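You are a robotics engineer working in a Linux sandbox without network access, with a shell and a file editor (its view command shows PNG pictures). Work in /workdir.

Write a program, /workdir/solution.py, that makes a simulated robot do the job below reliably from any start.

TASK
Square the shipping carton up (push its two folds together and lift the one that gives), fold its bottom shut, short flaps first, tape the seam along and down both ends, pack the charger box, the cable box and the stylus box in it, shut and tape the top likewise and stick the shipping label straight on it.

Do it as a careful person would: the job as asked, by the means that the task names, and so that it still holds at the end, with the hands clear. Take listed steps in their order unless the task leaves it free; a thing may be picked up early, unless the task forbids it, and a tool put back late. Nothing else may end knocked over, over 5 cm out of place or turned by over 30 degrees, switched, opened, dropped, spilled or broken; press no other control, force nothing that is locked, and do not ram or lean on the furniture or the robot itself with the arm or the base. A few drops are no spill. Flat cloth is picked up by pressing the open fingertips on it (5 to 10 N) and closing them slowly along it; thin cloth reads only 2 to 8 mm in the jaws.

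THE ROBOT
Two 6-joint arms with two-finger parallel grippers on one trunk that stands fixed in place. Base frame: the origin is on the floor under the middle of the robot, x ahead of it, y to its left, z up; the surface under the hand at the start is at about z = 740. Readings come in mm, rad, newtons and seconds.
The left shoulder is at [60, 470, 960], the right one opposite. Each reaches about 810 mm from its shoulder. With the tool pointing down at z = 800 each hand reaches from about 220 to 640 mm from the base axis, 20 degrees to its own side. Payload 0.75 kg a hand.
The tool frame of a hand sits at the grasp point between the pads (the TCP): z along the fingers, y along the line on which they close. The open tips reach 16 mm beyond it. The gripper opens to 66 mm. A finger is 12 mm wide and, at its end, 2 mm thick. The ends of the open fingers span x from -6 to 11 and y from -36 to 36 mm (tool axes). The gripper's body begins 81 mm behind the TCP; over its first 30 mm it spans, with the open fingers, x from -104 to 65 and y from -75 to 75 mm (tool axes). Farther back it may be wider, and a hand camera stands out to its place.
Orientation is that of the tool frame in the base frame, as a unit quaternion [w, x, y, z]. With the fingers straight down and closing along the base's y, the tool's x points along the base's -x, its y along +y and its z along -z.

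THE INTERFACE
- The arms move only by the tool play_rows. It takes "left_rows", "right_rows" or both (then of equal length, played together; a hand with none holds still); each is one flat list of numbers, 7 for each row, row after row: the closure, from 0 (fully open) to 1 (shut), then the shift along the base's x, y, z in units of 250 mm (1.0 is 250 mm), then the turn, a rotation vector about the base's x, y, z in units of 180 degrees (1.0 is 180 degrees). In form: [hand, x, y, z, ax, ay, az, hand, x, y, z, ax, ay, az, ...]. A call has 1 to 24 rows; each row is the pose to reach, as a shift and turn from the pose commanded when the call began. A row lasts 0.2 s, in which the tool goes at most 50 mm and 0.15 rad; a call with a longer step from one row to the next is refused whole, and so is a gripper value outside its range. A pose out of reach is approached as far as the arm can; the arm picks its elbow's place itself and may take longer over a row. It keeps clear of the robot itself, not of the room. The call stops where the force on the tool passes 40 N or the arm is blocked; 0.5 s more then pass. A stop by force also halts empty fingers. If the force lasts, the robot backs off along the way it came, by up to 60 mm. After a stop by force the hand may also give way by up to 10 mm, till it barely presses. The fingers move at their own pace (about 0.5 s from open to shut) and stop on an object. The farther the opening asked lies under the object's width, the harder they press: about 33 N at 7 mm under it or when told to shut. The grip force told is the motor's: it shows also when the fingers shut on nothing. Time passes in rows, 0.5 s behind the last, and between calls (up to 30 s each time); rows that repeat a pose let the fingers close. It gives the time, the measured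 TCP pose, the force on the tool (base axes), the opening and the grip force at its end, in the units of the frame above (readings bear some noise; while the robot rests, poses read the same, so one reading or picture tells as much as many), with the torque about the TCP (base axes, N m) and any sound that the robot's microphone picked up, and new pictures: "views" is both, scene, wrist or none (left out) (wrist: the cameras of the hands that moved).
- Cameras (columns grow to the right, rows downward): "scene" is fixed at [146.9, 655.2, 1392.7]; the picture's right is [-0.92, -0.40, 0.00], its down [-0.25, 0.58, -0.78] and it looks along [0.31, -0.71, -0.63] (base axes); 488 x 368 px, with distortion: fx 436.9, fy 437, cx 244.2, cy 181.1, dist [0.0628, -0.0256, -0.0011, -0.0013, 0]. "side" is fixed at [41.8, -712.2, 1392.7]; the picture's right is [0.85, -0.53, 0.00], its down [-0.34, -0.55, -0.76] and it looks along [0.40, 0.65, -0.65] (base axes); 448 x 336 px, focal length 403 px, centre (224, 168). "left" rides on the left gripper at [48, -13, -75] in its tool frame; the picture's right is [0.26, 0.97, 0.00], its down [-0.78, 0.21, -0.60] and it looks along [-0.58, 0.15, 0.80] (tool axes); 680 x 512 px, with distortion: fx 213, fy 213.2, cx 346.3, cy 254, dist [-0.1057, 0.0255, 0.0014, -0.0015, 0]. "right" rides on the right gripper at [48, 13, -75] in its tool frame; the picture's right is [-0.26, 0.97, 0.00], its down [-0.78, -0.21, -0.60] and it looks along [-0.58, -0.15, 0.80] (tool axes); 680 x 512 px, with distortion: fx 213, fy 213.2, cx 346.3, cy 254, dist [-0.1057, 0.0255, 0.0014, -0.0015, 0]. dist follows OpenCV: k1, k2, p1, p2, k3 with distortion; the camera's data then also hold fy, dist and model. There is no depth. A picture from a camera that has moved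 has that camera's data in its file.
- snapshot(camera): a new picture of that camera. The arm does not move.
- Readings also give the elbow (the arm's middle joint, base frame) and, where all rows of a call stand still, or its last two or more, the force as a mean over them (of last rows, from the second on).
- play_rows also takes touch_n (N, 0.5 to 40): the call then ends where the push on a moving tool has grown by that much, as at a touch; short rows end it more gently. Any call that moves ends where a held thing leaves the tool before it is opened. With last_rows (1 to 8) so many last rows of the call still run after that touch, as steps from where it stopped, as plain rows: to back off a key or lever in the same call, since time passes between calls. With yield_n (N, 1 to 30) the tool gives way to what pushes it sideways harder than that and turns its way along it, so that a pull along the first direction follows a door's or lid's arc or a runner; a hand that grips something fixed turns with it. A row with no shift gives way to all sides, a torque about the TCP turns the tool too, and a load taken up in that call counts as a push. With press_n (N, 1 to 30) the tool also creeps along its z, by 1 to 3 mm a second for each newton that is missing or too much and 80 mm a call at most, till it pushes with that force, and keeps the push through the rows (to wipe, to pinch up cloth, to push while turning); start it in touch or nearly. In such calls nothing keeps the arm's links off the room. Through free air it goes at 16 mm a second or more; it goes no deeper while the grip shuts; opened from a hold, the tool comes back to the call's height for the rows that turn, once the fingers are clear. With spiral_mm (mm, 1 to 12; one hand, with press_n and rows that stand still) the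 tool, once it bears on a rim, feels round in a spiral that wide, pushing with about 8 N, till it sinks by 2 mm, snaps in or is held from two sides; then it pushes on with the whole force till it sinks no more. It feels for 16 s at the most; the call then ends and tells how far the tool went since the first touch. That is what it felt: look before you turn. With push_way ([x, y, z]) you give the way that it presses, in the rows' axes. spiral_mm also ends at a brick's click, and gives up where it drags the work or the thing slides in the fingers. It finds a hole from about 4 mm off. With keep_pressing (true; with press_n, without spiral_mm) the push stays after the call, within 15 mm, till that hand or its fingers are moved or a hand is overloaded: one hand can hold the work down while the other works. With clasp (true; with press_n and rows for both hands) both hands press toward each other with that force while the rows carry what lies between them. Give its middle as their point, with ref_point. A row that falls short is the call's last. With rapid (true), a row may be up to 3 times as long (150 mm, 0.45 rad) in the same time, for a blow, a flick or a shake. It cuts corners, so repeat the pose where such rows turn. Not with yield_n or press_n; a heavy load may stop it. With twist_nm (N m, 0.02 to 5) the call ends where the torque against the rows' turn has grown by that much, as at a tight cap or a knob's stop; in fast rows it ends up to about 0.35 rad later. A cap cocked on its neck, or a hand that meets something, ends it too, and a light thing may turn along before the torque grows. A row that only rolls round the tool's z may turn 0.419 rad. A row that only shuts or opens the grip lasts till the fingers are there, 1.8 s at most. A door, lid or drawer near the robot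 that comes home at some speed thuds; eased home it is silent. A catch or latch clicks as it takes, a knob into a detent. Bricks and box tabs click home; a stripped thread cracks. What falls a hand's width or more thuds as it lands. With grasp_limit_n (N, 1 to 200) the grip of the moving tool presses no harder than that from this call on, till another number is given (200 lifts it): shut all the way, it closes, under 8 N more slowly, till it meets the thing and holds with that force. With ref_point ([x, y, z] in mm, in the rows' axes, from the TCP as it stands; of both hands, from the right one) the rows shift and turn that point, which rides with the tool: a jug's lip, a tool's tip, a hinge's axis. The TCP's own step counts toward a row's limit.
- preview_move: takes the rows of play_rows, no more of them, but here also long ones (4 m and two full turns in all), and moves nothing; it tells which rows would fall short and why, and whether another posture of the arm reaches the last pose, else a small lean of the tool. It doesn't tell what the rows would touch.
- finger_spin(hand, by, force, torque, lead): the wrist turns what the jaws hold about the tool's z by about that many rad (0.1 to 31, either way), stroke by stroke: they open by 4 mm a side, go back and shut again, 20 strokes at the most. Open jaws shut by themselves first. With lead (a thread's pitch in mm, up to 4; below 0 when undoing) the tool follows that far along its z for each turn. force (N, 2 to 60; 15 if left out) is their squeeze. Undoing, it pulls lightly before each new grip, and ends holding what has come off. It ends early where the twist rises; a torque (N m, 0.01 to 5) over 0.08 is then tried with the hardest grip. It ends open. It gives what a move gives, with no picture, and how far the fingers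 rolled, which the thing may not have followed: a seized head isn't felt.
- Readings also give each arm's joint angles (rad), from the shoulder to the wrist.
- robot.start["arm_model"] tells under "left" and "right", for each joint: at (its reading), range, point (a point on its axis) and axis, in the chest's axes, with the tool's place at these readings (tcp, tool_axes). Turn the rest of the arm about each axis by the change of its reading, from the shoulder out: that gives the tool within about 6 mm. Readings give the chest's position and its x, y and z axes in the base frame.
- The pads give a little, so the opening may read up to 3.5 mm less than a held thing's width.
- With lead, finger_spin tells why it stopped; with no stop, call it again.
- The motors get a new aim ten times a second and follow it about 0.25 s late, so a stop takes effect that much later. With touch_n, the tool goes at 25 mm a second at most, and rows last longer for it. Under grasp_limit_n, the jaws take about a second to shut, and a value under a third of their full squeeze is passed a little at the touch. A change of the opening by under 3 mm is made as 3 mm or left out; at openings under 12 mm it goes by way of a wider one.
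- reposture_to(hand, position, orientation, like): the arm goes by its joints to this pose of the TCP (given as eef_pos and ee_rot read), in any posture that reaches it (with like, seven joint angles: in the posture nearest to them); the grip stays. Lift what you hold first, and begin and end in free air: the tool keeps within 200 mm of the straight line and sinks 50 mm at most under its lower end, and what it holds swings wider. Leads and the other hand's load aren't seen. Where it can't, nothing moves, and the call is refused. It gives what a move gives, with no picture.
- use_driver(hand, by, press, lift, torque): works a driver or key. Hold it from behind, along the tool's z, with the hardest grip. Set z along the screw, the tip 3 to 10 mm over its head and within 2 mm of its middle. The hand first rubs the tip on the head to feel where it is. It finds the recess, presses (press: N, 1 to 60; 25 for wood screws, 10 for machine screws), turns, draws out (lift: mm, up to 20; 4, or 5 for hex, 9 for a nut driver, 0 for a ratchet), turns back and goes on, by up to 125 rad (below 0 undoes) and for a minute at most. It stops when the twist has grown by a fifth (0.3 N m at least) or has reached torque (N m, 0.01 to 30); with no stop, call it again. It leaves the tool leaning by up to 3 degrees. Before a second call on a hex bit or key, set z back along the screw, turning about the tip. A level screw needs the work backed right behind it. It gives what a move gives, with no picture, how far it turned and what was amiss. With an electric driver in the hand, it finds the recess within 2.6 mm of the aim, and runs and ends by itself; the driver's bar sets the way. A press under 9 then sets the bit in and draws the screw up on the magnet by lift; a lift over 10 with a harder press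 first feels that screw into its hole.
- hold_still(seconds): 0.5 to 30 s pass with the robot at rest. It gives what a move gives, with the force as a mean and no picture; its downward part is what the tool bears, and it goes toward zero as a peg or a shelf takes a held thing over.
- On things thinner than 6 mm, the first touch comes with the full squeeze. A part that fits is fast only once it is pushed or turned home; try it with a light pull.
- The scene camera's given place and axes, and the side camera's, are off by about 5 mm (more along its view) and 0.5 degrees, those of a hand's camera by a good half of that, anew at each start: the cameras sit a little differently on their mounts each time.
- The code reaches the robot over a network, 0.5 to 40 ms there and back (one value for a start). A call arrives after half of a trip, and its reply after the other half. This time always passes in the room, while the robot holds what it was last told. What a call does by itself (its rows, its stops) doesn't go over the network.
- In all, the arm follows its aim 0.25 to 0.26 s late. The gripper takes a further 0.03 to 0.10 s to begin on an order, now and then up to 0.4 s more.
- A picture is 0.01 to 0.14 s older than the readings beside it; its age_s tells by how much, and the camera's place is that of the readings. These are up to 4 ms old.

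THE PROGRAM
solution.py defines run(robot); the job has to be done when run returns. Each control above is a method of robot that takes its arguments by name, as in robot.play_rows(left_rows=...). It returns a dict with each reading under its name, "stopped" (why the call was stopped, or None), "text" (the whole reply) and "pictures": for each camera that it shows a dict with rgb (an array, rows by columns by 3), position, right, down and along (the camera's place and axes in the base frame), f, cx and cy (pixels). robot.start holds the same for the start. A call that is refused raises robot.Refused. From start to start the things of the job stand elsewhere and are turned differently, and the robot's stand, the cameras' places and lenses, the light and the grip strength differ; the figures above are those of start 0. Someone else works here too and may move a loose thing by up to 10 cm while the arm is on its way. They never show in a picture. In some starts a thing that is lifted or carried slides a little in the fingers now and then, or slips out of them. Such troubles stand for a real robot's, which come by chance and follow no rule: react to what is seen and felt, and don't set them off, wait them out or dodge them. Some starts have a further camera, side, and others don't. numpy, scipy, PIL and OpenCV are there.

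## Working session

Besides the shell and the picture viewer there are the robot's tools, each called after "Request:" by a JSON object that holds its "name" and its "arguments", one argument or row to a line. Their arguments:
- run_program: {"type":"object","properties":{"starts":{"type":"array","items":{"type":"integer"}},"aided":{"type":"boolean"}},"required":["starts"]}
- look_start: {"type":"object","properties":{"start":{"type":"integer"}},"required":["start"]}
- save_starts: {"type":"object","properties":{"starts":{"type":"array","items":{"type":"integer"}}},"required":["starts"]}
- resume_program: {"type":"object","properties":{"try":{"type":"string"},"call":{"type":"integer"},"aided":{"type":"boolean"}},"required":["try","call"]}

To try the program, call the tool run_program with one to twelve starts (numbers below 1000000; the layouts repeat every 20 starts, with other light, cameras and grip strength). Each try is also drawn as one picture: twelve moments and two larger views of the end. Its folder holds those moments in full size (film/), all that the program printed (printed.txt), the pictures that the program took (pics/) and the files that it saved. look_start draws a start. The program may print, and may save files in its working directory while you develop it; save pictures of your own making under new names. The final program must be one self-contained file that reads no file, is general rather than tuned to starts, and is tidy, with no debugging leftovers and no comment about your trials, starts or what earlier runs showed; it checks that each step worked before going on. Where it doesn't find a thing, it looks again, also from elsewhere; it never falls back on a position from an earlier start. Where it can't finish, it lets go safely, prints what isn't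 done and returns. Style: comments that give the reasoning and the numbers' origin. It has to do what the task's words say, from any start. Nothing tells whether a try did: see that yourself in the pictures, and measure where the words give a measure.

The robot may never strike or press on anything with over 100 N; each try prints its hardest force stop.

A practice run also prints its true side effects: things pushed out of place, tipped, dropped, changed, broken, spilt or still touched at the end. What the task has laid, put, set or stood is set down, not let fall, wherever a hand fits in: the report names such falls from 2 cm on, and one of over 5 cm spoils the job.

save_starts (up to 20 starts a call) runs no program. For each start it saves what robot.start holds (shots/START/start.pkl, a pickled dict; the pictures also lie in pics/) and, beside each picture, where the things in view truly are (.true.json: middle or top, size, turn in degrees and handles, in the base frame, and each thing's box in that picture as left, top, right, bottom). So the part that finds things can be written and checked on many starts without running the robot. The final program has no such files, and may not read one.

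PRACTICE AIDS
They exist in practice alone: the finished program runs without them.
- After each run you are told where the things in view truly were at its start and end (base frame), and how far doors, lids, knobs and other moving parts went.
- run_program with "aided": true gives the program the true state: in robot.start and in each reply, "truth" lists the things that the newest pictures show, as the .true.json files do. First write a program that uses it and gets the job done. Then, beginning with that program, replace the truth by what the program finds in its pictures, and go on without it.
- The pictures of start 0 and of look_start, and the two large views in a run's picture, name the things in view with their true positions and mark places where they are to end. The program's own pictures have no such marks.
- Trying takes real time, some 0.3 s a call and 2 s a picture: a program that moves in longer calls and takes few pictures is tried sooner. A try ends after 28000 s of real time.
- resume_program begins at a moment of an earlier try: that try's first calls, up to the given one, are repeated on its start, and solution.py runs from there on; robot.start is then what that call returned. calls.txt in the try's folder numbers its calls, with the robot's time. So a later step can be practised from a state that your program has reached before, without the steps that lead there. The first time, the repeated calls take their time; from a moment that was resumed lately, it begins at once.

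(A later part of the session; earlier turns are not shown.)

```bash
cd /workdir && cat src/45_carton.py src/70_form.py
```

```text
# ----------------------------------------------------------------- the carton
# Its frame: origin in its middle, y along the seams toward its left end, z toward the flaps that
# are worked on. The sizes are measured on the flat carton; the walls are hinged at their inner faces.

LONG, WIDE, BOARD, FLAP = 220.0, 150.0, 3.5, 76.0
FAR, LEFT, NEAR, RIGHT = range(4)
RIM = (50.5, 47.0, 50.5, 47.0)          # the flaps' creases, from the middle
STANDING = RIM[FAR] + FLAP               # the middle's height while it stands on its open flaps
SPAN = (LONG, WIDE, LONG, WIDE)
UPPER_FLAPS, LOWER_FLAPS = 0, 1


class Carton:
    def __init__(self, frame, skew=0.0):
        self.frame = frame
        self.skew = skew                 # degrees by which the end walls stand off square
        self.flaps = np.zeros((2, 4))    # degrees by which each flap is folded in
        self.taped = False               # tape holds the upper flaps shut

    @property
    def stands(self):
        return self.frame[2, 2] > 0.7

    @property
    def turned(self):
        """It has been turned over: its shut bottom is the lower end."""
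        return self.flaps[LOWER_FLAPS].min() > 80

    def moved_to(self, frame, skew=None):
        other = Carton(frame, self.skew if skew is None else skew)
        other.flaps, other.taped = self.flaps.copy(), self.taped
        return other

    def wall(self, side):
        """A wall's frame: origin in the middle of the board, x outward, z as the carton's."""
        s = np.radians(self.skew)
        place = (shift(0, LONG / 2, 0) @ turn(EZ, 90 + self.skew) if side % 2
                 else shift(WIDE / 2 * np.cos(s), WIDE / 2 * np.sin(s), 0))
        return self.frame @ turn(EZ, 180 * (side // 2)) @ place @ shift(BOARD / 2, 0, 0)

    def flap(self, side, end=UPPER_FLAPS, angle=None):
        """A flap's frame: origin in the middle of its crease, x out of its outer face, z toward its edge."""
        angle = self.flaps[end, side] if angle is None else angle
        return self.wall(side) @ turn(EX, 180 * end) @ shift(0, 0, RIM[side]) @ turn(EY, -angle)

    def panels(self):
        """Middle and size of each wall and flap."""
        return [(self.wall(k), (BOARD, SPAN[k], 2 * RIM[k])) for k in range(4)] + [
            (self.flap(k, end) @ shift(0, 0, FLAP / 2), (BOARD, SPAN[k] - 6, FLAP)) for end in (0, 1) for k in range(4)]

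    def blocks(self):
        return [block(*panel) for panel in self.panels()]

    def changed(self, x=0, y=0, yaw=0, skew=0, *flaps):
        """A copy that is shifted on the table, turned about its middle, sheared, and has its upper flaps folded on."""
        other = self.moved_to(nudged(self.frame, vec(x, y, 0, 0, 0, np.radians(yaw))), self.skew + skew)
        if not self.stands:
            other.frame[2, 3] = TABLE + BOARD + WIDE / 2 * np.cos(np.radians(other.skew))
        other.flaps[UPPER_FLAPS, :len(flaps)] += np.multiply(flaps, not self.taped)
        return other

    def flap_edges(self, side, end=UPPER_FLAPS, angle=None):
        """A flap's three free edges; the long one in two halves."""
        half = SPAN[side] / 2 - 3
        corners = at(self.flap(side, end, angle), [(1, -half, 0), (1, -half, FLAP), (1, 0, FLAP), (1, half, FLAP), (1, half, 0)])
        return list(zip(corners, corners[1:]))

    def edges(self):
        """The walls' corners and creases, and the flaps' edges."""
        edges = []
        for side in range(4):
            half, rim = SPAN[side] / 2 + BOARD / 2, RIM[side]
            corners = at(self.wall(side), [(0, -half, rim), (0, half, rim), (0, half, -rim), (0, -half, -rim)])
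            edges += list(zip(corners, corners[1:])) + self.flap_edges(side) + self.flap_edges(side, LOWER_FLAPS)
        return edges


# --------------------------------------------------------- squaring the carton

def lying(flat, angle=90):
    """The carton where the flat one lay, its right wall raised by this angle: its front wall stays on the table."""
    a = np.radians(angle)
    return Carton(flat @ shift(0, WIDE / 2 * (1 - np.cos(a)), BOARD + WIDE / 2 * np.sin(a)) @ turn(EY, -90), angle - 90)


def pin_runs(flat):
    """The left hand's shut tips come down beside the left fold and slide into its notch."""
    return [[flat @ tipped(p, heading, dip, roll) for p in ((0, 195, 80), (0, 191, 0.5), (0, 185, 0.5))]
            for heading in (-90, -70, -110) for dip in (45, 49) for roll in (90, -90)]


def scoop(flat, side, angle, inward=0.0, up=0.0):
    """The right hand's lower fingertip in the right fold's notch, the right wall raised by this angle."""
    a, radius = np.radians(angle), np.interp(angle, (70, 90), (150, 146))
    tip = (0, -36 - radius * np.cos(a) + inward, 3.7 + radius * np.sin(a) + up)
    return flat @ tipped(tip, 90, np.interp(angle, (0, 90, 135), (62, 39.5, 66.5)), 90 * side, (4, -33 * side, 16))


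def scoop_runs(flat, start=2):
    return [[scoop(flat, side, start, -14, 70)] + [scoop(flat, side, angle) for angle in np.linspace(start, 134, 6)]
            for side in (1, -1)]


def flap_hold(carton, dip, aside, s):
    """The right hand's pinch on the far flap."""
    return (carton.flap(FAR) @ shift(0, 0, 58) @ turn(EY, dip) @ turn(EX, aside) @ aim((0, 0, 0), -EZ, s * EX)
            @ pose(-vec(*CONTACT)))


def lift_runs(frame, site, skew=0.0, height=STANDING):
    """The right hand pinches the lying carton's upper flap and stands the carton up, its middle at this height."""
    steps = np.linspace(0, 1, 10)
    way = [blend(frame, moved(site, height * EZ), s) for s in steps]
    for step, a in zip(way, steps * np.pi / 2):
        step[2, 3] = TABLE + height * np.sin(a) + (WIDE / 2 + 1) * np.cos(a)
    # The flap has play in the fingers, so the hand leads by 16 degrees to get the carton over its dead centre.
    runs = [[flap_hold(Carton(f, skew), lead, aside, side) for f, lead in zip(way + way[-1:], [16] * 10 + [0])]
            for aside in (-10, 0, 10, 30) for side in (1, -1)]
    return [[run[0] @ shift(0, 0, -45)] + run + [moved(run[-1], 35 * EZ)] for run in runs]


def zones(flat, site):
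    """The parts of the table that the squaring and the later work need."""
    return [block(flat, (290, 400, 100)), block(flat, (190, 640, 100)), block(site, (270, 480, 100))]


def drag(job, goal):
    """Slide the flat carton with both fingertips of the right hand pressed on it."""
    rig, flat = job.rig, job.flat
    holds = [aim((0, y, 10), turn(EX, lean)[:3, :3] @ -EZ, s * EX) @ shift(0, 0, -16)
             for y in (-30, -60) for lean in (0, 20) for s in (1, -1)]
    rig.grip({"right": 66})
    hold = holds[rig.approach("right", [[moved(flat @ h, 60 * EZ), flat @ h, goal @ h] for h in holds], ("carton", "table"))]
    rig.move({"right": [moved(flat @ hold, 10 * EZ), moved(flat @ hold, -5 * EZ)]}, 60)
    rig.line({"right": moved(goal @ hold, -5 * EZ)}, 60)
    rig.move({"right": moved(rig.arms["right"].goal, 70 * EZ)})
    job.lay_flat(goal)


def open_up(job, start):
    """Push the folds together and lift the right one, from the angle at which the right wall stands. The creases
    spring back by about 45 degrees, so the wall is taken on to 134 degrees, which is as far as it goes."""
    rig, flat, (left, right) = job.rig, job.flat, job.rig.arms.values()

    def pin(inward, up=-6):
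        return flat @ shift(0, -inward, up) @ inv(flat) @ touching

    def tip():
        return at(inv(flat) @ right.tool, (4, -33 * side, 16))

    def apart():
        return np.linalg.norm((at(inv(flat) @ left.tool, (4, 0, 16)) - tip())[1:])

    def gives(height):
        """The fold's edge is 7 mm high, and only a push near its hinge starts the walls apart."""
        rig.move({"left": [pin(1)] * 2, "right": [scoop(flat, side, 2, -9, 5), scoop(flat, side, 2, -4)]}, 50)
        rig.settle("right")
        up = 0
        for _ in range(10):
            rig.move({"right": scoop(flat, side, 2, 1, up)}, blocked=True)
            if abs(height - tip()[2]) < 0.5:
                break
            up += height - tip()[2]
        # 20 and 9 mm of overlap make about 19 N.
        rig.move({"left": pin(9), "right": scoop(flat, side, 2, 20, up)}, 40, blocked=True)
        before = apart(); print('   pushed', tip(), 'up %.1f apart %.1f' % (up, before))
        if before < 360:
            return False
        rising = [scoop(flat, side, angle, inward) for angle, inward in ((5, 20), (10, 19), (16, 16), (23, 13))]
        free = rig.line({"right": rising}, 40); print('   lifted', tip(), 'apart %.1f' % apart()); st('23')
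        # At 23 degrees the folds are 7 mm nearer; a carton that only rose as a plank keeps its length.
        if free and 3.5 < before - apart() < 14:
            return True
        rig.move({"left": [pin(1)] * 2, "right": [scoop(flat, side, 10, 4), scoop(flat, side, 2, -3)]}, 40)
        return False

    job.carton, job.doubts = lying(flat, start), [lying(flat, angle) for angle in (2, 15, 30, 45, 60, 80)]
    rig.grip({"left": 0, "right": 66}, grasp_limit_n=FIRM)
    runs = pin_runs(flat)
    above, beside, touching = runs[rig.approach("left", runs, ("carton", "flaps", "table"), -3)]
    rig.move({"left": [beside, pin(-6)]})
    side = (1, -1)[rig.approach("right", scoop_runs(flat, start), ("carton", "flaps", "table", "arm"), -3)]
    if start > 12:
        rig.move({"left": pin(3), "right": scoop(flat, side, start, -10)})
        rig.settle("right")
        rig.move({"right": scoop(flat, side, start, 8)}, 40)
    elif not any(gives(height) for height in (9.3, 10.6, 8.0)):
        raise Failed("the fold does not give")
    angles = np.linspace(max(start + 5, 30), 90, 7)
    rig.move({"left": [pin(3)] * 7, "right": [scoop(flat, side, angle, 7) for angle in angles]}, 50); st('90')
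    rig.move({"left": [pin(-15, 3), pin(-30, 20), pin(-150, 130)]})
    rig.move({"right": [scoop(flat, side, angle, 5) for angle in (100, 110, 120, 128, 134)]}, 50, rest=20); st("134")
    rig.move({"right": [scoop(flat, side, angle, 5) for angle in range(130, 79, -10)] + [scoop(flat, side, 75, -50, 30)]}, 70)
    job.set_carton(lying(flat, 82))


def stand_up(job):
    rig = job.rig
    for _ in range(3):
        if job.carton.stands:
            return
        height = TOP if job.carton.turned else STANDING
        park(rig, "left")
        runs = lift_runs(job.carton.frame, job.site, job.carton.skew, height)
        rig.grip({"right": 24})
        run = runs[rig.approach("right", runs, ("carton", "flaps"))]
        rig.move({"right": run[1]})
        rig.settle("right")
        rig.grip({"right": 0})
        job.expect(job.carton.moved_to(moved(job.site, height * EZ)))
        rig.move({"right": run[2:-1]})
        rig.grip({"right": 24})
        rig.move({"right": run[-1]})
        sight_carton(job)
    raise Failed("the carton does not stand")


def true_up(job):
    """The right hand draws the carton to the site by its far flap, and the left one pushes the near wall till the
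    corners are right: friction in the creases keeps the walls wherever they are put, some 12 degrees about square."""
    rig, carton = job.rig, job.carton
    far = Carton(moved(job.site, (carton.frame[2, 3] - TABLE) * EZ)).wall(FAR)

    def placed(skew):
        return carton.moved_to(far @ inv(Carton(np.eye(4), skew).wall(FAR)), skew)

    runs = [[hold @ shift(0, 0, -50), hold, flap_hold(placed(carton.skew), 0, aside, s)]
            for aside in (10, 30) for s in (1, -1) for hold in [flap_hold(carton, 0, aside, s)]]
    rig.grip({"left": 0, "right": 40})
    _, hold, there = runs[rig.approach("right", runs, ("carton", "flaps"))]
    rig.move({"right": hold})
    rig.grip({"right": 0})
    rig.move({"right": there}, 60)
    rig.settle("right")
    job.set_carton(placed(carton.skew))
    if carton.skew < -2:
        runs = [[tipped(at(placed(skew).wall(LEFT), (BOARD / 2 + 2, 52, 20)), yaw_of(job.site) - 80, dip, roll, (2, 0, 14))
                 for skew in (carton.skew - 14, 1)] for dip in (25, 35, 45) for roll in (0, 90, -90, 180)]
        clear, square_ = runs[rig.approach("left", runs, ("carton", "flaps"))]
        rig.move({"left": [square_, square_, clear]}, 50)
    rig.grip({"right": 16})
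    rig.move({"right": there @ shift(0, 0, -50)})
    job.set_carton(placed(0))


# ------------------------------------------------------------------ the flaps

def pushers(carton, side, angle):
    """Runs in which the fingertips follow a flap to this angle, on the face that they push. They come down clear of
    its edge, and for a push inward they may stop at the wall first."""
    now, inward = carton.flaps[UPPER_FLAPS, side], angle > 0
    headings, dips = {LEFT: ((-90,), (35, 45, 55)), RIGHT: ((90,), (45, 55)),
                      NEAR: ((-55, -45), (35, 45)) if inward else ((-95, -88), (45, 52)),
                      FAR: ((100, 115, 135), (45, 55, 65)) if inward else ((0,), (70, 80, 88))}[side]
    rolls = (0, 90, -90, 180) if side == NEAR or side == FAR and inward else (0, 180)
    # The long flaps are pushed toward their left ends, where the left hand reaches and its body clears the short flap.
    along = carton.frame[:3, 1] * (0 if side % 2 else 45 if inward else 68)
    face = (BOARD / 2 + 2, 0, 55) if inward else (-BOARD / 2 - 2, 0, 60)
    tips = [at(carton.flap(side, angle=a), face) for a in np.linspace(min(now, 0) - 15 if inward else now + 14, angle, 14)]
    clear = tips[0] + carton.wall(side)[:3, 0] * inward * max(10, 10 - 0.8 * now)
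    wall = at(carton.flap(side, angle=0), (BOARD / 2 + 6, 0, -15)) if inward else clear
    return [[tipped(tip + along, yaw_of(carton.frame) + carton.skew + heading, dip, roll, (2, 0, 14))
             for tip in [clear + 45 * EZ, clear, wall] + tips] for heading, dip, roll in itertools.product(headings, dips, rolls)]


def push_flaps(job, sides, angle, rest, dwell):
    """Fold two opposite flaps to this angle; they come to rest at about rest degrees. The creases are stronger than
    the table's friction. So outward they go at once, and inward one by one, while the other hand braces the opposite
    wall. Jaws that lie open along a flap keep the carton from turning away."""
    rig, carton, ends = job.rig, job.carton, LEFT in sides
    rig.grip({"left": 66 * ends, "right": 66 if ends else 46 * (angle < 0)})
    job.set_carton(carton, sides)
    runs = {}
    for hand, side in zip(HANDS, sides):
        options = pushers(carton, side, angle)
        runs[hand] = options[rig.approach(hand, options, ("carton", "worked flaps") + ("flaps", "arm") * (angle > 0), -8)]
    for hands in (("right",), ("left",)) if angle > 0 else (HANDS,):
        rig.move({hand: [run[1], run[3 if hand in hands else 2]] for hand, run in runs.items()}, 70)
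        rig.move({hand: runs[hand][4:] for hand in hands}, 70)
        if angle > 0:
            rig.insist(*hands)
        cs(carton,'pushed',job.upright)
        rig.robot.hold_still(seconds=dwell)
        rig.move({hand: runs[hand][:2:-1] for hand in hands}, 100)
    rig.move({hand: run[1::-1] for hand, run in runs.items()})
    carton.flaps[UPPER_FLAPS, list(sides)] = rest
    job.set_carton(carton)


def crease(job, side, opening):
    """Pinch a short flap against its wall from above. Card keeps some 60 % of a fold, and a short flap that
    stands up jams the long ones, so it has to go to about 150 degrees once."""
    rig, carton = job.rig, job.carton
    park(rig, "left")
    start = carton.flaps[UPPER_FLAPS, side] - 15
    # The inner fingertip follows the flap's arc, so that it need not slide; the outer one clears the wall.
    tips = [at(inv(carton.wall(side)) @ carton.flap(side, angle=a), (BOARD / 2, 0, 50))
            for a in np.linspace(min(start, 60), 140, 8)]
    runs = [[carton.wall(side) @ pose(p) @ turn(EY, -lean) @ aim((0, 0, 0), -EZ, s * EX) @ shift(-2, s * 32, -15)
             for p in [tips[0] + 50 * EZ] + tips] for lean in (0, 10) for s in (1, -1)]
    rig.grip({"right": 62})
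    run = runs[rig.approach("right", runs, ("carton", "flaps"))]
    rig.move({"right": run[1:]}, 80); cs(carton,'down',job.upright)
    rig.grip({"right": opening}); cs(carton,'pinched',job.upright)
    rig.robot.hold_still(seconds=12)
    rig.grip({"right": 62})
    rig.move({"right": run[:3:-1] + [moved(run[4], 70 * EZ)]}, 80)
    carton.flaps[UPPER_FLAPS, side] = 90
    job.set_carton(carton)


def astray(job):
    """Is the carton skew, or too far from the site for the hands?"""
    off = inv(job.site) @ job.carton.frame
    return job.carton.skew < -3.5 or np.hypot(*off[:2, 3]) > 20 or abs(yaw_of(off)) > 6


def fold_shut(job):
    """Short flaps first, then the long ones, which stay half shut."""
    rig, opening = job.rig, {LEFT: 25, RIGHT: 25}
    for _ in range(12):
        flaps = job.carton.flaps[UPPER_FLAPS]
        side = min((LEFT, RIGHT), key=lambda k: flaps[k])
        if min(flaps[NEAR], flaps[FAR]) > 40 and flaps[side] > 70:
            return
        if astray(job):
            true_up(job)
        elif flaps[side] < 85 and max(flaps[NEAR], flaps[FAR]) > 4:
            push_flaps(job, (NEAR, FAR), -35, -8, dwell=1)
        elif flaps[side] < 35:
            push_flaps(job, (LEFT, RIGHT), 96, 52, dwell=2)
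        elif flaps[side] < 85:
            crease(job, side, opening[side])
            opening[side] = max(opening[side] - 6, 13)
        else:
            push_flaps(job, (NEAR, FAR), 90, 50, dwell=4)
        sight_carton(job)
    raise Failed("the flaps are not folded in")


def splay(job):
    """Bend the long flaps outward, since the hand's body is as wide as the carton."""
    for angle in (-54, -58, -62, -66, -70, -70):
        if job.carton.flaps[UPPER_FLAPS, [NEAR, FAR]].max() < -17:
            return
        if astray(job):
            true_up(job)
        else:
            push_flaps(job, (NEAR, FAR), angle, 0.58 * (angle + 11), dwell=2)
        sight_carton(job)
    raise Failed("the long flaps do not stay open")


# ------------------------------------------------------------ turning it over

def pin_down(job, point, headings=(-25, -45, -65)):
    """The left hand's shut tips press on this point of the carton's frame, so that the table's friction holds it.
    The wrist is the softer the flatter the hand lies; these overlaps make about 15 N."""
    rig, point = job.rig, at(job.carton.frame, point)
    runs = [[tipped(point + z * EZ, heading, dip, roll) for z in (50, -overlap)]
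            for heading in headings for dip, overlap in ((35, 30), (45, 24), (55, 17)) for roll in (0, 90)]
    rig.grip({"left": 0})
    rig.move({"left": runs[rig.approach("left", runs, ("carton", "flaps"), -5)][1]}, 60)


def lift_off(job):
    job.rig.move({"left": moved(job.rig.arms["left"].goal, 90 * EZ)})


def let_go(job):
    lift_off(job)
    park(job.rig, "left")


def tipping_runs(carton, end):
    """The right hand pinches the near lower flap by its right end and lays the carton on its far wall."""
    way = [blend(carton.frame, end, s) for s in np.linspace(0, 1, 10)]
    for step, a in zip(way, np.linspace(0, np.pi / 2, 10)):
        step[2, 3] = TABLE + STANDING * np.cos(a) + (WIDE / 2 + BOARD) * np.sin(a)
    runs = [[step @ tipped((-(WIDE + BOARD) / 2, 17 - LONG / 2, 32 - STANDING), 90, dip, 0, CONTACT) for step in way]
            for dip in (30, 35, 40)]
    return [[run[0] @ shift(0, 0, -45)] + run + [run[-1] @ shift(0, 0, -45)] for run in runs]


def lay_down(job):
    """Only the fingers' pads hold card; their tips slide on it. So the carton is turned by a flap, in two quarter
    turns. The inner finger has to push the short flap aside, and the left hand holds the carton while it goes in and out."""
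    rig = job.rig
    pin_down(job, (-58, 75, TOP))
    sight_carton(job, ["right"])
    # Turned a little to the right, the lying carton offers its flap where the wrist clears the shoulder.
    end = moved(job.site, vec(55, 0, WIDE / 2 + BOARD)) @ turn(EZ, -15) @ turn(EY, 90)
    runs = tipping_runs(job.carton, end)
    rig.grip({"right": 24})
    run = runs[rig.approach("right", runs, ("carton", "flaps"))]
    rig.move({"right": run[1]}, 40)
    rig.insist("right"); cs(job.carton,'in')
    rig.grip({"right": 0}); cs(job.carton,'pinched')
    let_go(job)
    carton = Carton(end @ turn(EY, 180), -job.carton.skew)
    carton.flaps[LOWER_FLAPS] = 90
    job.expect(carton)
    rig.move({"right": run[2:-1]}, 70); st('tip')
    pin_down(job, (WIDE / 2 + BOARD, 85, 0)); st('pinned')
    rig.grip({"right": 14}); st('open')
    rig.move({"right": run[-1]}, 60); st('out')
    let_go(job)


def turn_over(job):
    for _ in range(3):
        if job.carton.turned:
            return stand_up(job)
        lay_down(job)
        sight_carton(job)
    raise Failed("the carton does not tip over")
```

```bash
cd /workdir && cat src/80_tape.py src/85_label.py src/60_boxes.py
```

```text
# ----------------------------------------------------------------- the taping
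# The gun's frame, as it lies: origin in the middle of its outline, x toward the roller, z up.

ROLLER, HANDLE = vec(142, -50, 0), vec(-73, -17.5, 0)
GUN_BALLS = np.array([(38, 10, 0, 60), (143, -47, -12, 14), (143, -47, 12, 14), (100, -20, 0, 30),
                      (-140, -17, 0, 20), (-110, -17, 0, 20), (-80, -17, 0, 20)], float)
TOP, END = RIM[FAR] + BOARD / 2, LONG / 2 + BOARD
# The gun can turn about the line between the fingertips. The arm reaches the whole track with the gun
# upright and the fingers leaning 40 to 60 degrees from it.
LEAN = 50


def raised(gun, elevation, lean):
    """The tool at the handle of a gun that is raised about its roller's end."""
    grip = at(turn(EY, elevation, (150, 0, -29)), HANDLE)
    return gun @ tipped(grip, 0, 90 - lean, 0, CONTACT)


def lean_of(hold):
    return np.degrees(np.arctan2(hold[0, 0], hold[2, 0]))


def leaning(lean):
    """The gun in the tool's frame."""
    return inv(raised(np.eye(4), 90, lean)) @ turn(EY, 90, (150, 0, -29))


def set_hold(job, hold):
    job.hold = hold
    job.rig.arms["right"].load = np.c_[at(hold, GUN_BALLS[:, :3]), GUN_BALLS[:, 3]]


def take_gun(job):
    """Grip the handle from above and lift it; the gun turns in the fingers till it hangs."""
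    rig = job.rig
    rig.grip({"right": 50}, grasp_limit_n=FIRM)
    for _ in range(4):
        planned = job.gun
        rig.approach("right", [[moved(raised(planned, 0, 0), z * EZ) for z in (90, 0)]], ("gun", "table"), -5)
        sight_gun(job)
        if gap(planned, job.gun)[0] < 20:
            # The second look comes at the last moment, with the fingertips just over the handle.
            planned = job.gun
            rig.move({"right": moved(raised(planned, 0, 0), 28 * EZ)})
            rig.settle("right")
            sight_gun(job)
            if gap(planned, job.gun)[0] < 8:
                break
    else:
        raise Failed("the tape gun does not lie still")
    job.gun_place = job.gun if job.gun_place is None else job.gun_place
    grip = raised(job.gun, 0, 0)
    rig.move({"right": grip}, 60)
    rig.settle("right")
    rig.grip({"right": 0})
    rig.move({"right": [moved(grip, 100 * EZ), grip @ shift(0, 0, -280) @ turn(EY, -15)]})
    del rig.things["gun"]
    hang(job)


def hang(job):
    """Tilt the hand and ease the grip by stages, so that the gun sinks toward plumb without swinging through.
    At 10 N it stops some 10 degrees short; at 7 N it would slide."""
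    rig, wanted = job.rig, LEAN - 8 * job.carton.turned
    tilt = wanted + 7
    for _ in range(6):
        rig.move({"right": tipped((job.site[0, 3] - 10, -520, TABLE + 310), 0, 90 - tilt, 0, CONTACT)})
        for limit in (22, 15, 10.5, FIRM):
            rig.grip({"right": 0}, rest=2, grasp_limit_n=limit)
        set_hold(job, leaning(tilt - 10))
        sight_hold(job)
        lack = wanted - lean_of(job.hold)
        if abs(lack) < 10:
            return
        tilt = np.clip(tilt + 0.7 * lack, 20, 80)
    raise Failed("the tape gun does not hang right")


def return_gun(job):
    rig = job.rig
    steps = [(70, 60), (60, 54), (45, 42), (30, 28), (15, 12), (5, 3), (0, 0)]
    run = [moved(raised(job.gun_place, *steps[0]), 50 * EZ)] + [raised(job.gun_place, *step) for step in steps]
    rig.move({"right": [tipped((job.site[0, 3] + 10, -500, TABLE + 330), 0, 90 - LEAN, 0, CONTACT), run[0]]})
    rig.settle("right")
    rig.move({"right": run[1:]}, 70)
    rig.grip({"right": 50})
    rig.arms["right"].load = NO_LOAD
    job.put_gun(job.gun_place)
    rig.move({"right": moved(run[-1], 90 * EZ)})
    sight_gun(job)


def track(job, y, z, tilt, twist=0):
    """The tool pose that has the roller's axle over the seam at y, z above the top; the tape trails to the left.
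    At tilt 0 the gun is upright; more leans its handle to the right. A twist of the hand about the handle
    presses the roller to the right."""
    return (job.carton.frame @ shift(0, y, TOP + z) @ turn(EX, tilt) @ pose(rot=np.column_stack([-EZ, EY, EX]))
            @ pose(-ROLLER) @ turn(EZ, -twist, HANDLE) @ inv(job.hold))


def roller_at(job):
    return at(inv(job.carton.frame) @ job.rig.arms["right"].tool @ job.hold, ROLLER) - TOP * EZ


def heard(job, sound):
    return sound in (job.rig.reply.get("heard") or "")


def roll(job, steps, speed=45):
    """Go through (y, z, tilt) steps; True if tape was heard coming off the roll."""
    job.rig.move({"right": [track(job, *step) for step in steps]}, speed)
    watch_gun(job, steps[-1])
    return heard(job, "rip")


def steer(job, y, z, tilt):
    """Bring the roller, free of the carton, to a place: the gun has play in the fingers and the tape pulls.
    Gives what has to be added to the command."""
    extra = np.zeros(3)
    for _ in range(4):
        job.rig.move({"right": moved(track(job, y, z, tilt), job.carton.frame[:3, :3] @ extra)}, 80)
        sight_hold(job)
        watch_gun(job, ('steer', y, z, tilt))
        lack = vec(0, y, z) - roller_at(job)
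        if np.abs(lack).max() < 4:
            break
        extra += job.carton.frame[:3, :3].T @ (job.rig.arms["right"].goal[:3, 3] - job.rig.arms["right"].tool[:3, 3]) - extra
    return extra


def hold_flaps(job):
    """The left hand's open fingertips press both long flaps shut, near the left end."""
    rig = job.rig
    runs = [[job.carton.frame @ tipped((0, 70, TOP + z), -90, dip, roll_) for z in (75, 0)]
            for dip in (40, 45) for roll_ in (0, 180)]
    rig.grip({"left": 66})
    shut = runs[rig.approach("left", runs, ("carton", "flaps"))][1]
    # The wrist is soft: 22 mm of overlap make about 10 N.
    rig.move({"left": moved(shut, -22 * EZ)}, 60)
    job.carton.flaps[UPPER_FLAPS, [NEAR, FAR]] = 90
    job.set_carton(job.carton)


def along_top(job, start, tilt):
    """The tape's drag keeps the roller some 30 mm behind the hand, so the last stretch goes by sight."""
    roll(job, np.linspace((start, -4, tilt), (-END + 4, -4, 10), 4)[1:])
    sight_hold(job)
    roll(job, [(-END - 2, -4, 10)])


def down_right_end(job):
    roll(job, [(-END - 10, 18, 15), *np.linspace((-END - 24, 14, 25), (-END - 26, 4, 78), 7)], 80)
    _, dy, dz = steer(job, -END - 21, -4, 78)
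    roll(job, [(-END + 2 + dy, -4 + dz, 78)])
    roll(job, [(-END + 2 + dy, -50 + dz, 78)])
    # The tape parts when the gun is tipped and drawn away.
    for away in (130, 170, 210):
        roll(job, [(-END - away, -45, 40)], 70)
        if heard(job, "snap"):
            break
    roll(job, [(-END - 110, 60, 20)], 100)


def up_left_end(job):
    roll(job, [(0, 60, 0), (END + 40, 35, 0)], 120)
    _, dy, dz = steer(job, END + 32, -48, 0)
    pin_down(job, (-58, 75, TOP), (-20, -30))
    for twist in range(6, 25, 3):
        if roll(job, [(END + 8 + dy, -48 + dz, 0, twist)]):
            break
    for harder in (4, 7, 10):
        if roll(job, [(END + 8 + dy, z + dz, 0, twist + harder) for z in (-48, -12)], 30):
            break
    roll(job, [(END + 8 + dy, -4 + dz, 0, twist + harder), (END + 8 + dy, 15 + dz, 0, twist), (END - 8 + dy, 15 + dz, 0, twist - 3)])
    roll(job, [(END - 8 + dy, -4, 0, twist - 4)])
    sight_carton(job, ())


def tack(job):
    """A first strip from the middle to the right end holds the flaps, which frees the left hand."""
    for _ in range(4):
        views = sight_carton(job, ["left"])
        if job.carton.taped or sum(-100 < s < -10 for s in tape_gaps(job, views)) < 3:
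            job.carton.taped, job.carton.flaps[UPPER_FLAPS] = True, 90
            return job.set_carton(job.carton)
        hold_flaps(job)
        roll(job, [(-END - 60, 90, 25), (0, 45, 25)], 120)
        steer(job, 0, 30, 25)
        roll(job, [(0, -4, 25)])
        along_top(job, 0, 25)
        down_right_end(job)
        let_go(job)
    raise Failed("the tape does not hold the flaps")


def tape(job):
    """Tack the flaps, then run a strip from end wall to end wall, till the pictures show no gap in it."""
    for _ in range(3):
        park(job.rig, "left")
        take_gun(job)
        tack(job)
        park(job.rig, "left")
        up_left_end(job)
        along_top(job, END - 40, 0)
        lift_off(job)
        hold_flaps(job)
        down_right_end(job)
        let_go(job)
        return_gun(job)
        gaps = tape_gaps(job, sight_carton(job)); print('   gaps', gaps)
        if not len(gaps) and np.all(np.array(gap(job.gun, job.gun_place)) < (30, 0.3)):
            return
    raise Failed("the tape has gaps")


# ------------------------------------------------------------------ the label
# Its frame: origin in its middle, x along its length from the end that overhangs the feeder.

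LABEL = (114.0, 76.0)
PINCH = 15 - LABEL[0] / 2


LABEL_PLACE = -34           # on the near flap, as the leaflet shows it, and 5 mm inside the carton's edge


def label_runs(job, heading, dip, roll_):
    """The left hand's ways: in at the overhanging end and off the feeder; and down on the near flap. Hanging, the
    label's far end is 75 mm ahead of the fingers and 60 mm below; lying, it is 99 mm ahead."""
    hand = tipped((0, 0, 0), heading, dip, roll_, (2, 0, 14))
    back = unit(hand[:3, 2] * (1, 1, 0))
    taking = [job.label @ pose(p) @ hand for p in (PINCH * EX - 35 * back, PINCH * EX, (PINCH - 25, 0, 35), (PINCH - 25, 0, 130))]
    laying = [job.carton.frame @ shift(LABEL_PLACE, y, TOP + z) @ turn(EZ, -90) @ turn(EY, steeper + 20 - dip) @ hand
              for y, z, steeper in ((20, 100, 0), (20, 75, 0), (22, 55, 0), (30, 40, 0), (38, 25, 2), (42, 14, 6))]
    return taking, laying + [moved(laying[-1], job.carton.frame[:3, :3] @ d) for d in ((0, 58, 0), (0, 78, 56))]


def label_way(job):
    """The pinch (heading, dip, roll) that suits both ends, and the joint angles at which each of them begins.
    The flatter the fingers, the less they bend the label; near the robot's platform they have to be steep."""
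    best = (-np.inf, None)
    for way in itertools.product((0, -15, 15, -30), (20, 30, 42, 54), (90, -90)):
        rated = [job.rig.rate("left", run, ("label", "carton", "flaps"), enough=6) for run in label_runs(job, *way)]
        if min(room for _, _, room in rated) > 0:
            (merit, take, _), (merit_, lay, _) = rated
            best = max(best, (merit + merit_ - 0.5 * way[1] - 0.1 * abs(way[0]) - np.abs(take - lay).sum(), (way, take, lay)),
                       key=lambda b: b[0])
    if best[1] is None:
        raise Failed("the left hand does not get at the label")
    return best[1]


def stick_label(job):
    """Pinch the overhanging end, draw the label off, and lay it along the near flap, the drooping end first."""
    rig, left = job.rig, job.rig.arms["left"]
    park(rig, "right")
    sight_label(job)
    rig.grip({"left": 20}, grasp_limit_n=FIRM)
    way, take, lay = label_way(job); print('   label way', way)
    rig.travel("left", take)
    rig.settle("left")
    sight_label(job, False)
    taking, laying = label_runs(job, *way)
    rig.move({"left": taking[:2]}, 40)
    rig.settle("left")
    rig.grip({"left": 0})
    rig.move({"left": taking[2:]}, 60)
    del rig.things["label"]
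    left.load = np.c_[at(inv(taking[1]) @ job.label, [(PINCH + 45, 0, -30)]), 55]
    rig.travel("left", lay)
    left.load = NO_LOAD
    sight_held_label(job)
    rig.move({"left": laying[1]}, 40)
    rig.settle("left")
    for k in range(2, 6):
        rig.move({"left": laying[k]}, 40); watch_label(job, k)
    # The glue holds on to the lower finger, so the right hand pins the label while that is drawn out.
    presses = [[job.carton.frame @ tipped((LABEL_PLACE, y, TOP + z), 90, dip, roll_) for y in (-35, -45, -15, 15, 45) for z in (30, 0, 30)]
               for dip in (60, 70) for roll_ in (0, 180)]
    rig.grip({"right": 44})
    press = presses[rig.approach("right", [press[:3] for press in presses], ("carton", "flaps"))]
    press = [moved(tool, -8 * EZ * (k % 3 == 1)) for k, tool in enumerate(press)]
    rig.move({"right": press[1]}, 50); watch_label(job, 'pinned')
    rig.grip({"left": 8})
    rig.move({"left": laying[6:]}, 30); watch_label(job, 'off')
    park(rig, "left")
    rig.move({"right": press[2:]}, 60); watch_label(job, 'pressed')
    sight_carton(job)


# ------------------------------------------------------------------ the boxes

CONTACT = (2, 0, 12)        # the fingers toe in, so they hold at this point of the tool frame
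GENTLE, FIRM = 12, 200      # grip limits in N: for the light boxes, and none


def grasp_on(box, tilt, side):
    """The tool in the box's frame: from above across its width, the tips 13 mm down its sides."""
    return shift(0, 0, box.size[2] / 2 - 9) @ turn(EY, tilt) @ aim((0, 0, 0), -EZ, side * EY) @ pose(-vec(*CONTACT))


def holds_at(job, hand, box, frames, height=70, askew=((0, 0),)):
    """For each grasp how well the hand can take the box, or leave it, at one of these frames: {(tilt, side):
    (merit, joint angles above it, the frame, the opening)}. Jaws that close askew turn the box their way."""
    rig, found = job.rig, {}
    for tilt, side, frame, (yaw, lean) in itertools.product((0, 10, -10, 20, -20, 30, -30, 45, -45), (1, -1), frames, askew):
        frame, opening = frame @ turn(EZ, yaw) @ turn(EX, lean), min(box.size[1] + 16 + abs(yaw), 66)
        tool = frame @ grasp_on(box, tilt, side)
        merit, q, room = rig.rate(hand, [moved(tool, height * EZ), tool], (box.name, "arm"), opening - 9 * (height > 70), 9)
        merit -= 0.05 * abs(tilt) + 0.5 * abs(yaw)
        if room > -3 and merit > found.get((tilt, side), (-np.inf,))[0]:
            found[tilt, side] = merit, q, frame, opening
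    return found


def pickups(job, hand, box):
    return holds_at(job, hand, box, [box.frame]) or holds_at(
        job, hand, box, [box.frame], askew=((0, 12), (0, -12), (25, 0), (-25, 0), (25, 8), (-25, 8), (25, -8), (-25, -8)))


def free_spots(job, box, keep_out, near):
    """Places on the table with room for the box and the fingers, those nearest to a point first."""
    blocks = job.rig.blocks((box.name, "table")) + keep_out
    length, width, height = box.size
    balls = np.outer(np.linspace(width - length, length - width, 5) / 2, EX)
    spots = [flat_pose(x, y, yaw, TABLE + height / 2) for x in range(220, 600, 20) for y in range(-160, 440, 20)
             for yaw in (0, 45, 90, 135)]
    for spot in sorted(spots, key=lambda s: np.linalg.norm(s[:2, 3] - near)):
        centres = at(spot, balls)
        if (min(centres[:, 0].min() - job.front, job.left_edge - centres[:, 1].max()) > width / 2 + 10
                and clearance(np.c_[centres, np.full(5, width / 2 + 18)], blocks) > 0):
            yield spot


def carry(job, hand, box, starts, ends):
    """Take the box and set it down, by the best grasp that both ends allow; False if there is none.
    If the box has moved or gets lost, it is looked for anew."""
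    rig, arm = job.rig, job.rig.arms[hand]
    if not starts.keys() & ends.keys():
        return False
    way = max(starts.keys() & ends.keys(), key=lambda k: starts[k][0] + ends[k][0] - 2 * np.abs(starts[k][1] - ends[k][1]).sum())
    (_, above, seen, opening), (_, over, end, _), grasp, planned = starts[way], ends[way], grasp_on(box, *way), box.frame
    print('   carry',hand,box.name,way,round(yaw_of(inv(planned)@seen)),'merits %.0f %.0f'%(starts[way][0],ends[way][0]),end[:2,3].round())
    park(rig, HANDS[hand == "left"])
    rig.grip({hand: 66}, grasp_limit_n=FIRM)
    rig.travel(hand, above)
    # The second look comes at the last moment, with the fingertips just over the box.
    for height in (27, 0):
        if not sight_box(job, hand, box) or np.any(np.array(gap(planned, box.frame)) > (15, 0.2)):
            return lost(job, hand, box)
        arm.opening = opening
        rig.move({hand: moved(box.frame @ inv(planned) @ seen @ grasp, height * EZ)}, 60, rest=3)
        if height:
            rig.settle(hand)
    rig.grip({hand: 0}, grasp_limit_n=GENTLE)
    del rig.things[box.name]
    arm.load = np.c_[at(inv(grasp) @ inv(box.frame), box.balls()[:, :3]), box.balls()[:, 3]]
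    taken = arm.goal
    try:
        rig.move({hand: moved(taken, 70 * EZ)})
        rig.travel(hand, over)
        rig.move({hand: moved(end @ grasp, 25 * EZ)})
        rig.settle(hand)
    except Failed:
        if arm.width > 12:
            rig.travel(hand, above)
            end, over = taken @ inv(grasp), above
    if arm.width < 12:
        job.put(box, box.frame)
        return lost(job, hand, box)
    rig.line({hand: end @ grasp}, 50)
    rig.grip({hand: box.size[1] + 7}, grasp_limit_n=FIRM)
    arm.load = NO_LOAD
    job.put(box, flat_pose(*end[:2, 3], yaw_of(end), end[2, 3]))
    rig.move({hand: arm.true(over)})
    if job.carton and np.all(np.abs(at(inv(job.carton.frame), end[:3, 3])) < (WIDE / 2, LONG / 2, TOP)):
        find_box(job, box)
    return True


def lost(job, hand, box):
    arm = job.rig.arms[hand]
    arm.load = NO_LOAD
    job.rig.grip({hand: 66}, grasp_limit_n=FIRM)
    job.rig.move({hand: moved(arm.goal, max(TABLE + 85 - arm.goal[2, 3], 0) * EZ)})
    find_box(job, box)
    return True


def put_aside(job, hand, box, keep_out, near, suits):
    """Carry the box to a free spot near a point that suits what comes next; False if that cannot be done."""
    starts = pickups(job, hand, box)
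    spots = itertools.islice(free_spots(job, box, keep_out, near), 250 if starts else 0)
    return any(carry(job, hand, box, starts, holds_at(job, hand, box, [spot, spot @ turn(EZ, 180)])) for spot in spots if suits(spot))


def clear_away(job, keep_out):
    """Move the boxes that lie in the zones of the work to the left part of the table; the right hand brings to the
    middle those that the left one does not reach. Later the carton would bar the way to them."""
    for _ in range(12):
        in_way = [box for box in job.boxes.values() if clearance(box.balls(), keep_out) < 0 or not pickups(job, "left", box)]
        in_way.sort(key=lambda box: -box.frame[1, 3])
        if not (any(put_aside(job, "left", box, keep_out, vec(job.front + 120, 260), lambda spot: True) for box in in_way)
                or any(put_aside(job, "right", box, [], vec(job.front + 80, 0), lambda spot: holds_at(job, "left", box, [spot]))
                       for box in in_way if not pickups(job, "left", box))):
            return


def packed_frames(job, box):
    """Where a box is let go. The stylus and cable boxes lie side by side and the charger box across both, which
    leaves the short flaps room to swing. Off the middle the hand leans, to keep its body between the flaps."""
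    floor = job.carton.frame @ shift(0, 0, -RIM[LEFT] + 4 + box.size[2] / 2)
    if box.name == "charger box":
        return [floor @ shift(0, 0, job.boxes["cable box"].size[2]) @ turn(EZ, yaw) for yaw in (0, 180)]
    side = -1 if box.name == "stylus box" else 1
    return [floor @ shift(26 * side, 0, box.size[1] / 2 * np.sin(np.radians(lean)))
            @ turn(EY, -side * lean) @ turn(EZ, yaw) for lean in (8, 13) for yaw in (90, -90)]


def pack(job):
    """Only the right hand reaches into the carton; the left one brings it the boxes that lie too far."""
    for box in job.boxes.values():
        for _ in range(8):
            if box.packed:
                break
            sight_carton(job, ["right"])
            inside = holds_at(job, "right", box, packed_frames(job, box), 200)
            if not (carry(job, "right", box, pickups(job, "right", box), inside) or any(
                    put_aside(job, hand, box, [], vec(job.front + 80, 0),
                              lambda spot: holds_at(job, "right", box, [spot]).keys() & inside.keys()) for hand in HANDS)):
                raise Failed("no hand can bring the %s" % box.name)
        else:
            raise Failed("the %s is not packed" % box.name)
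    sight_carton(job)
```

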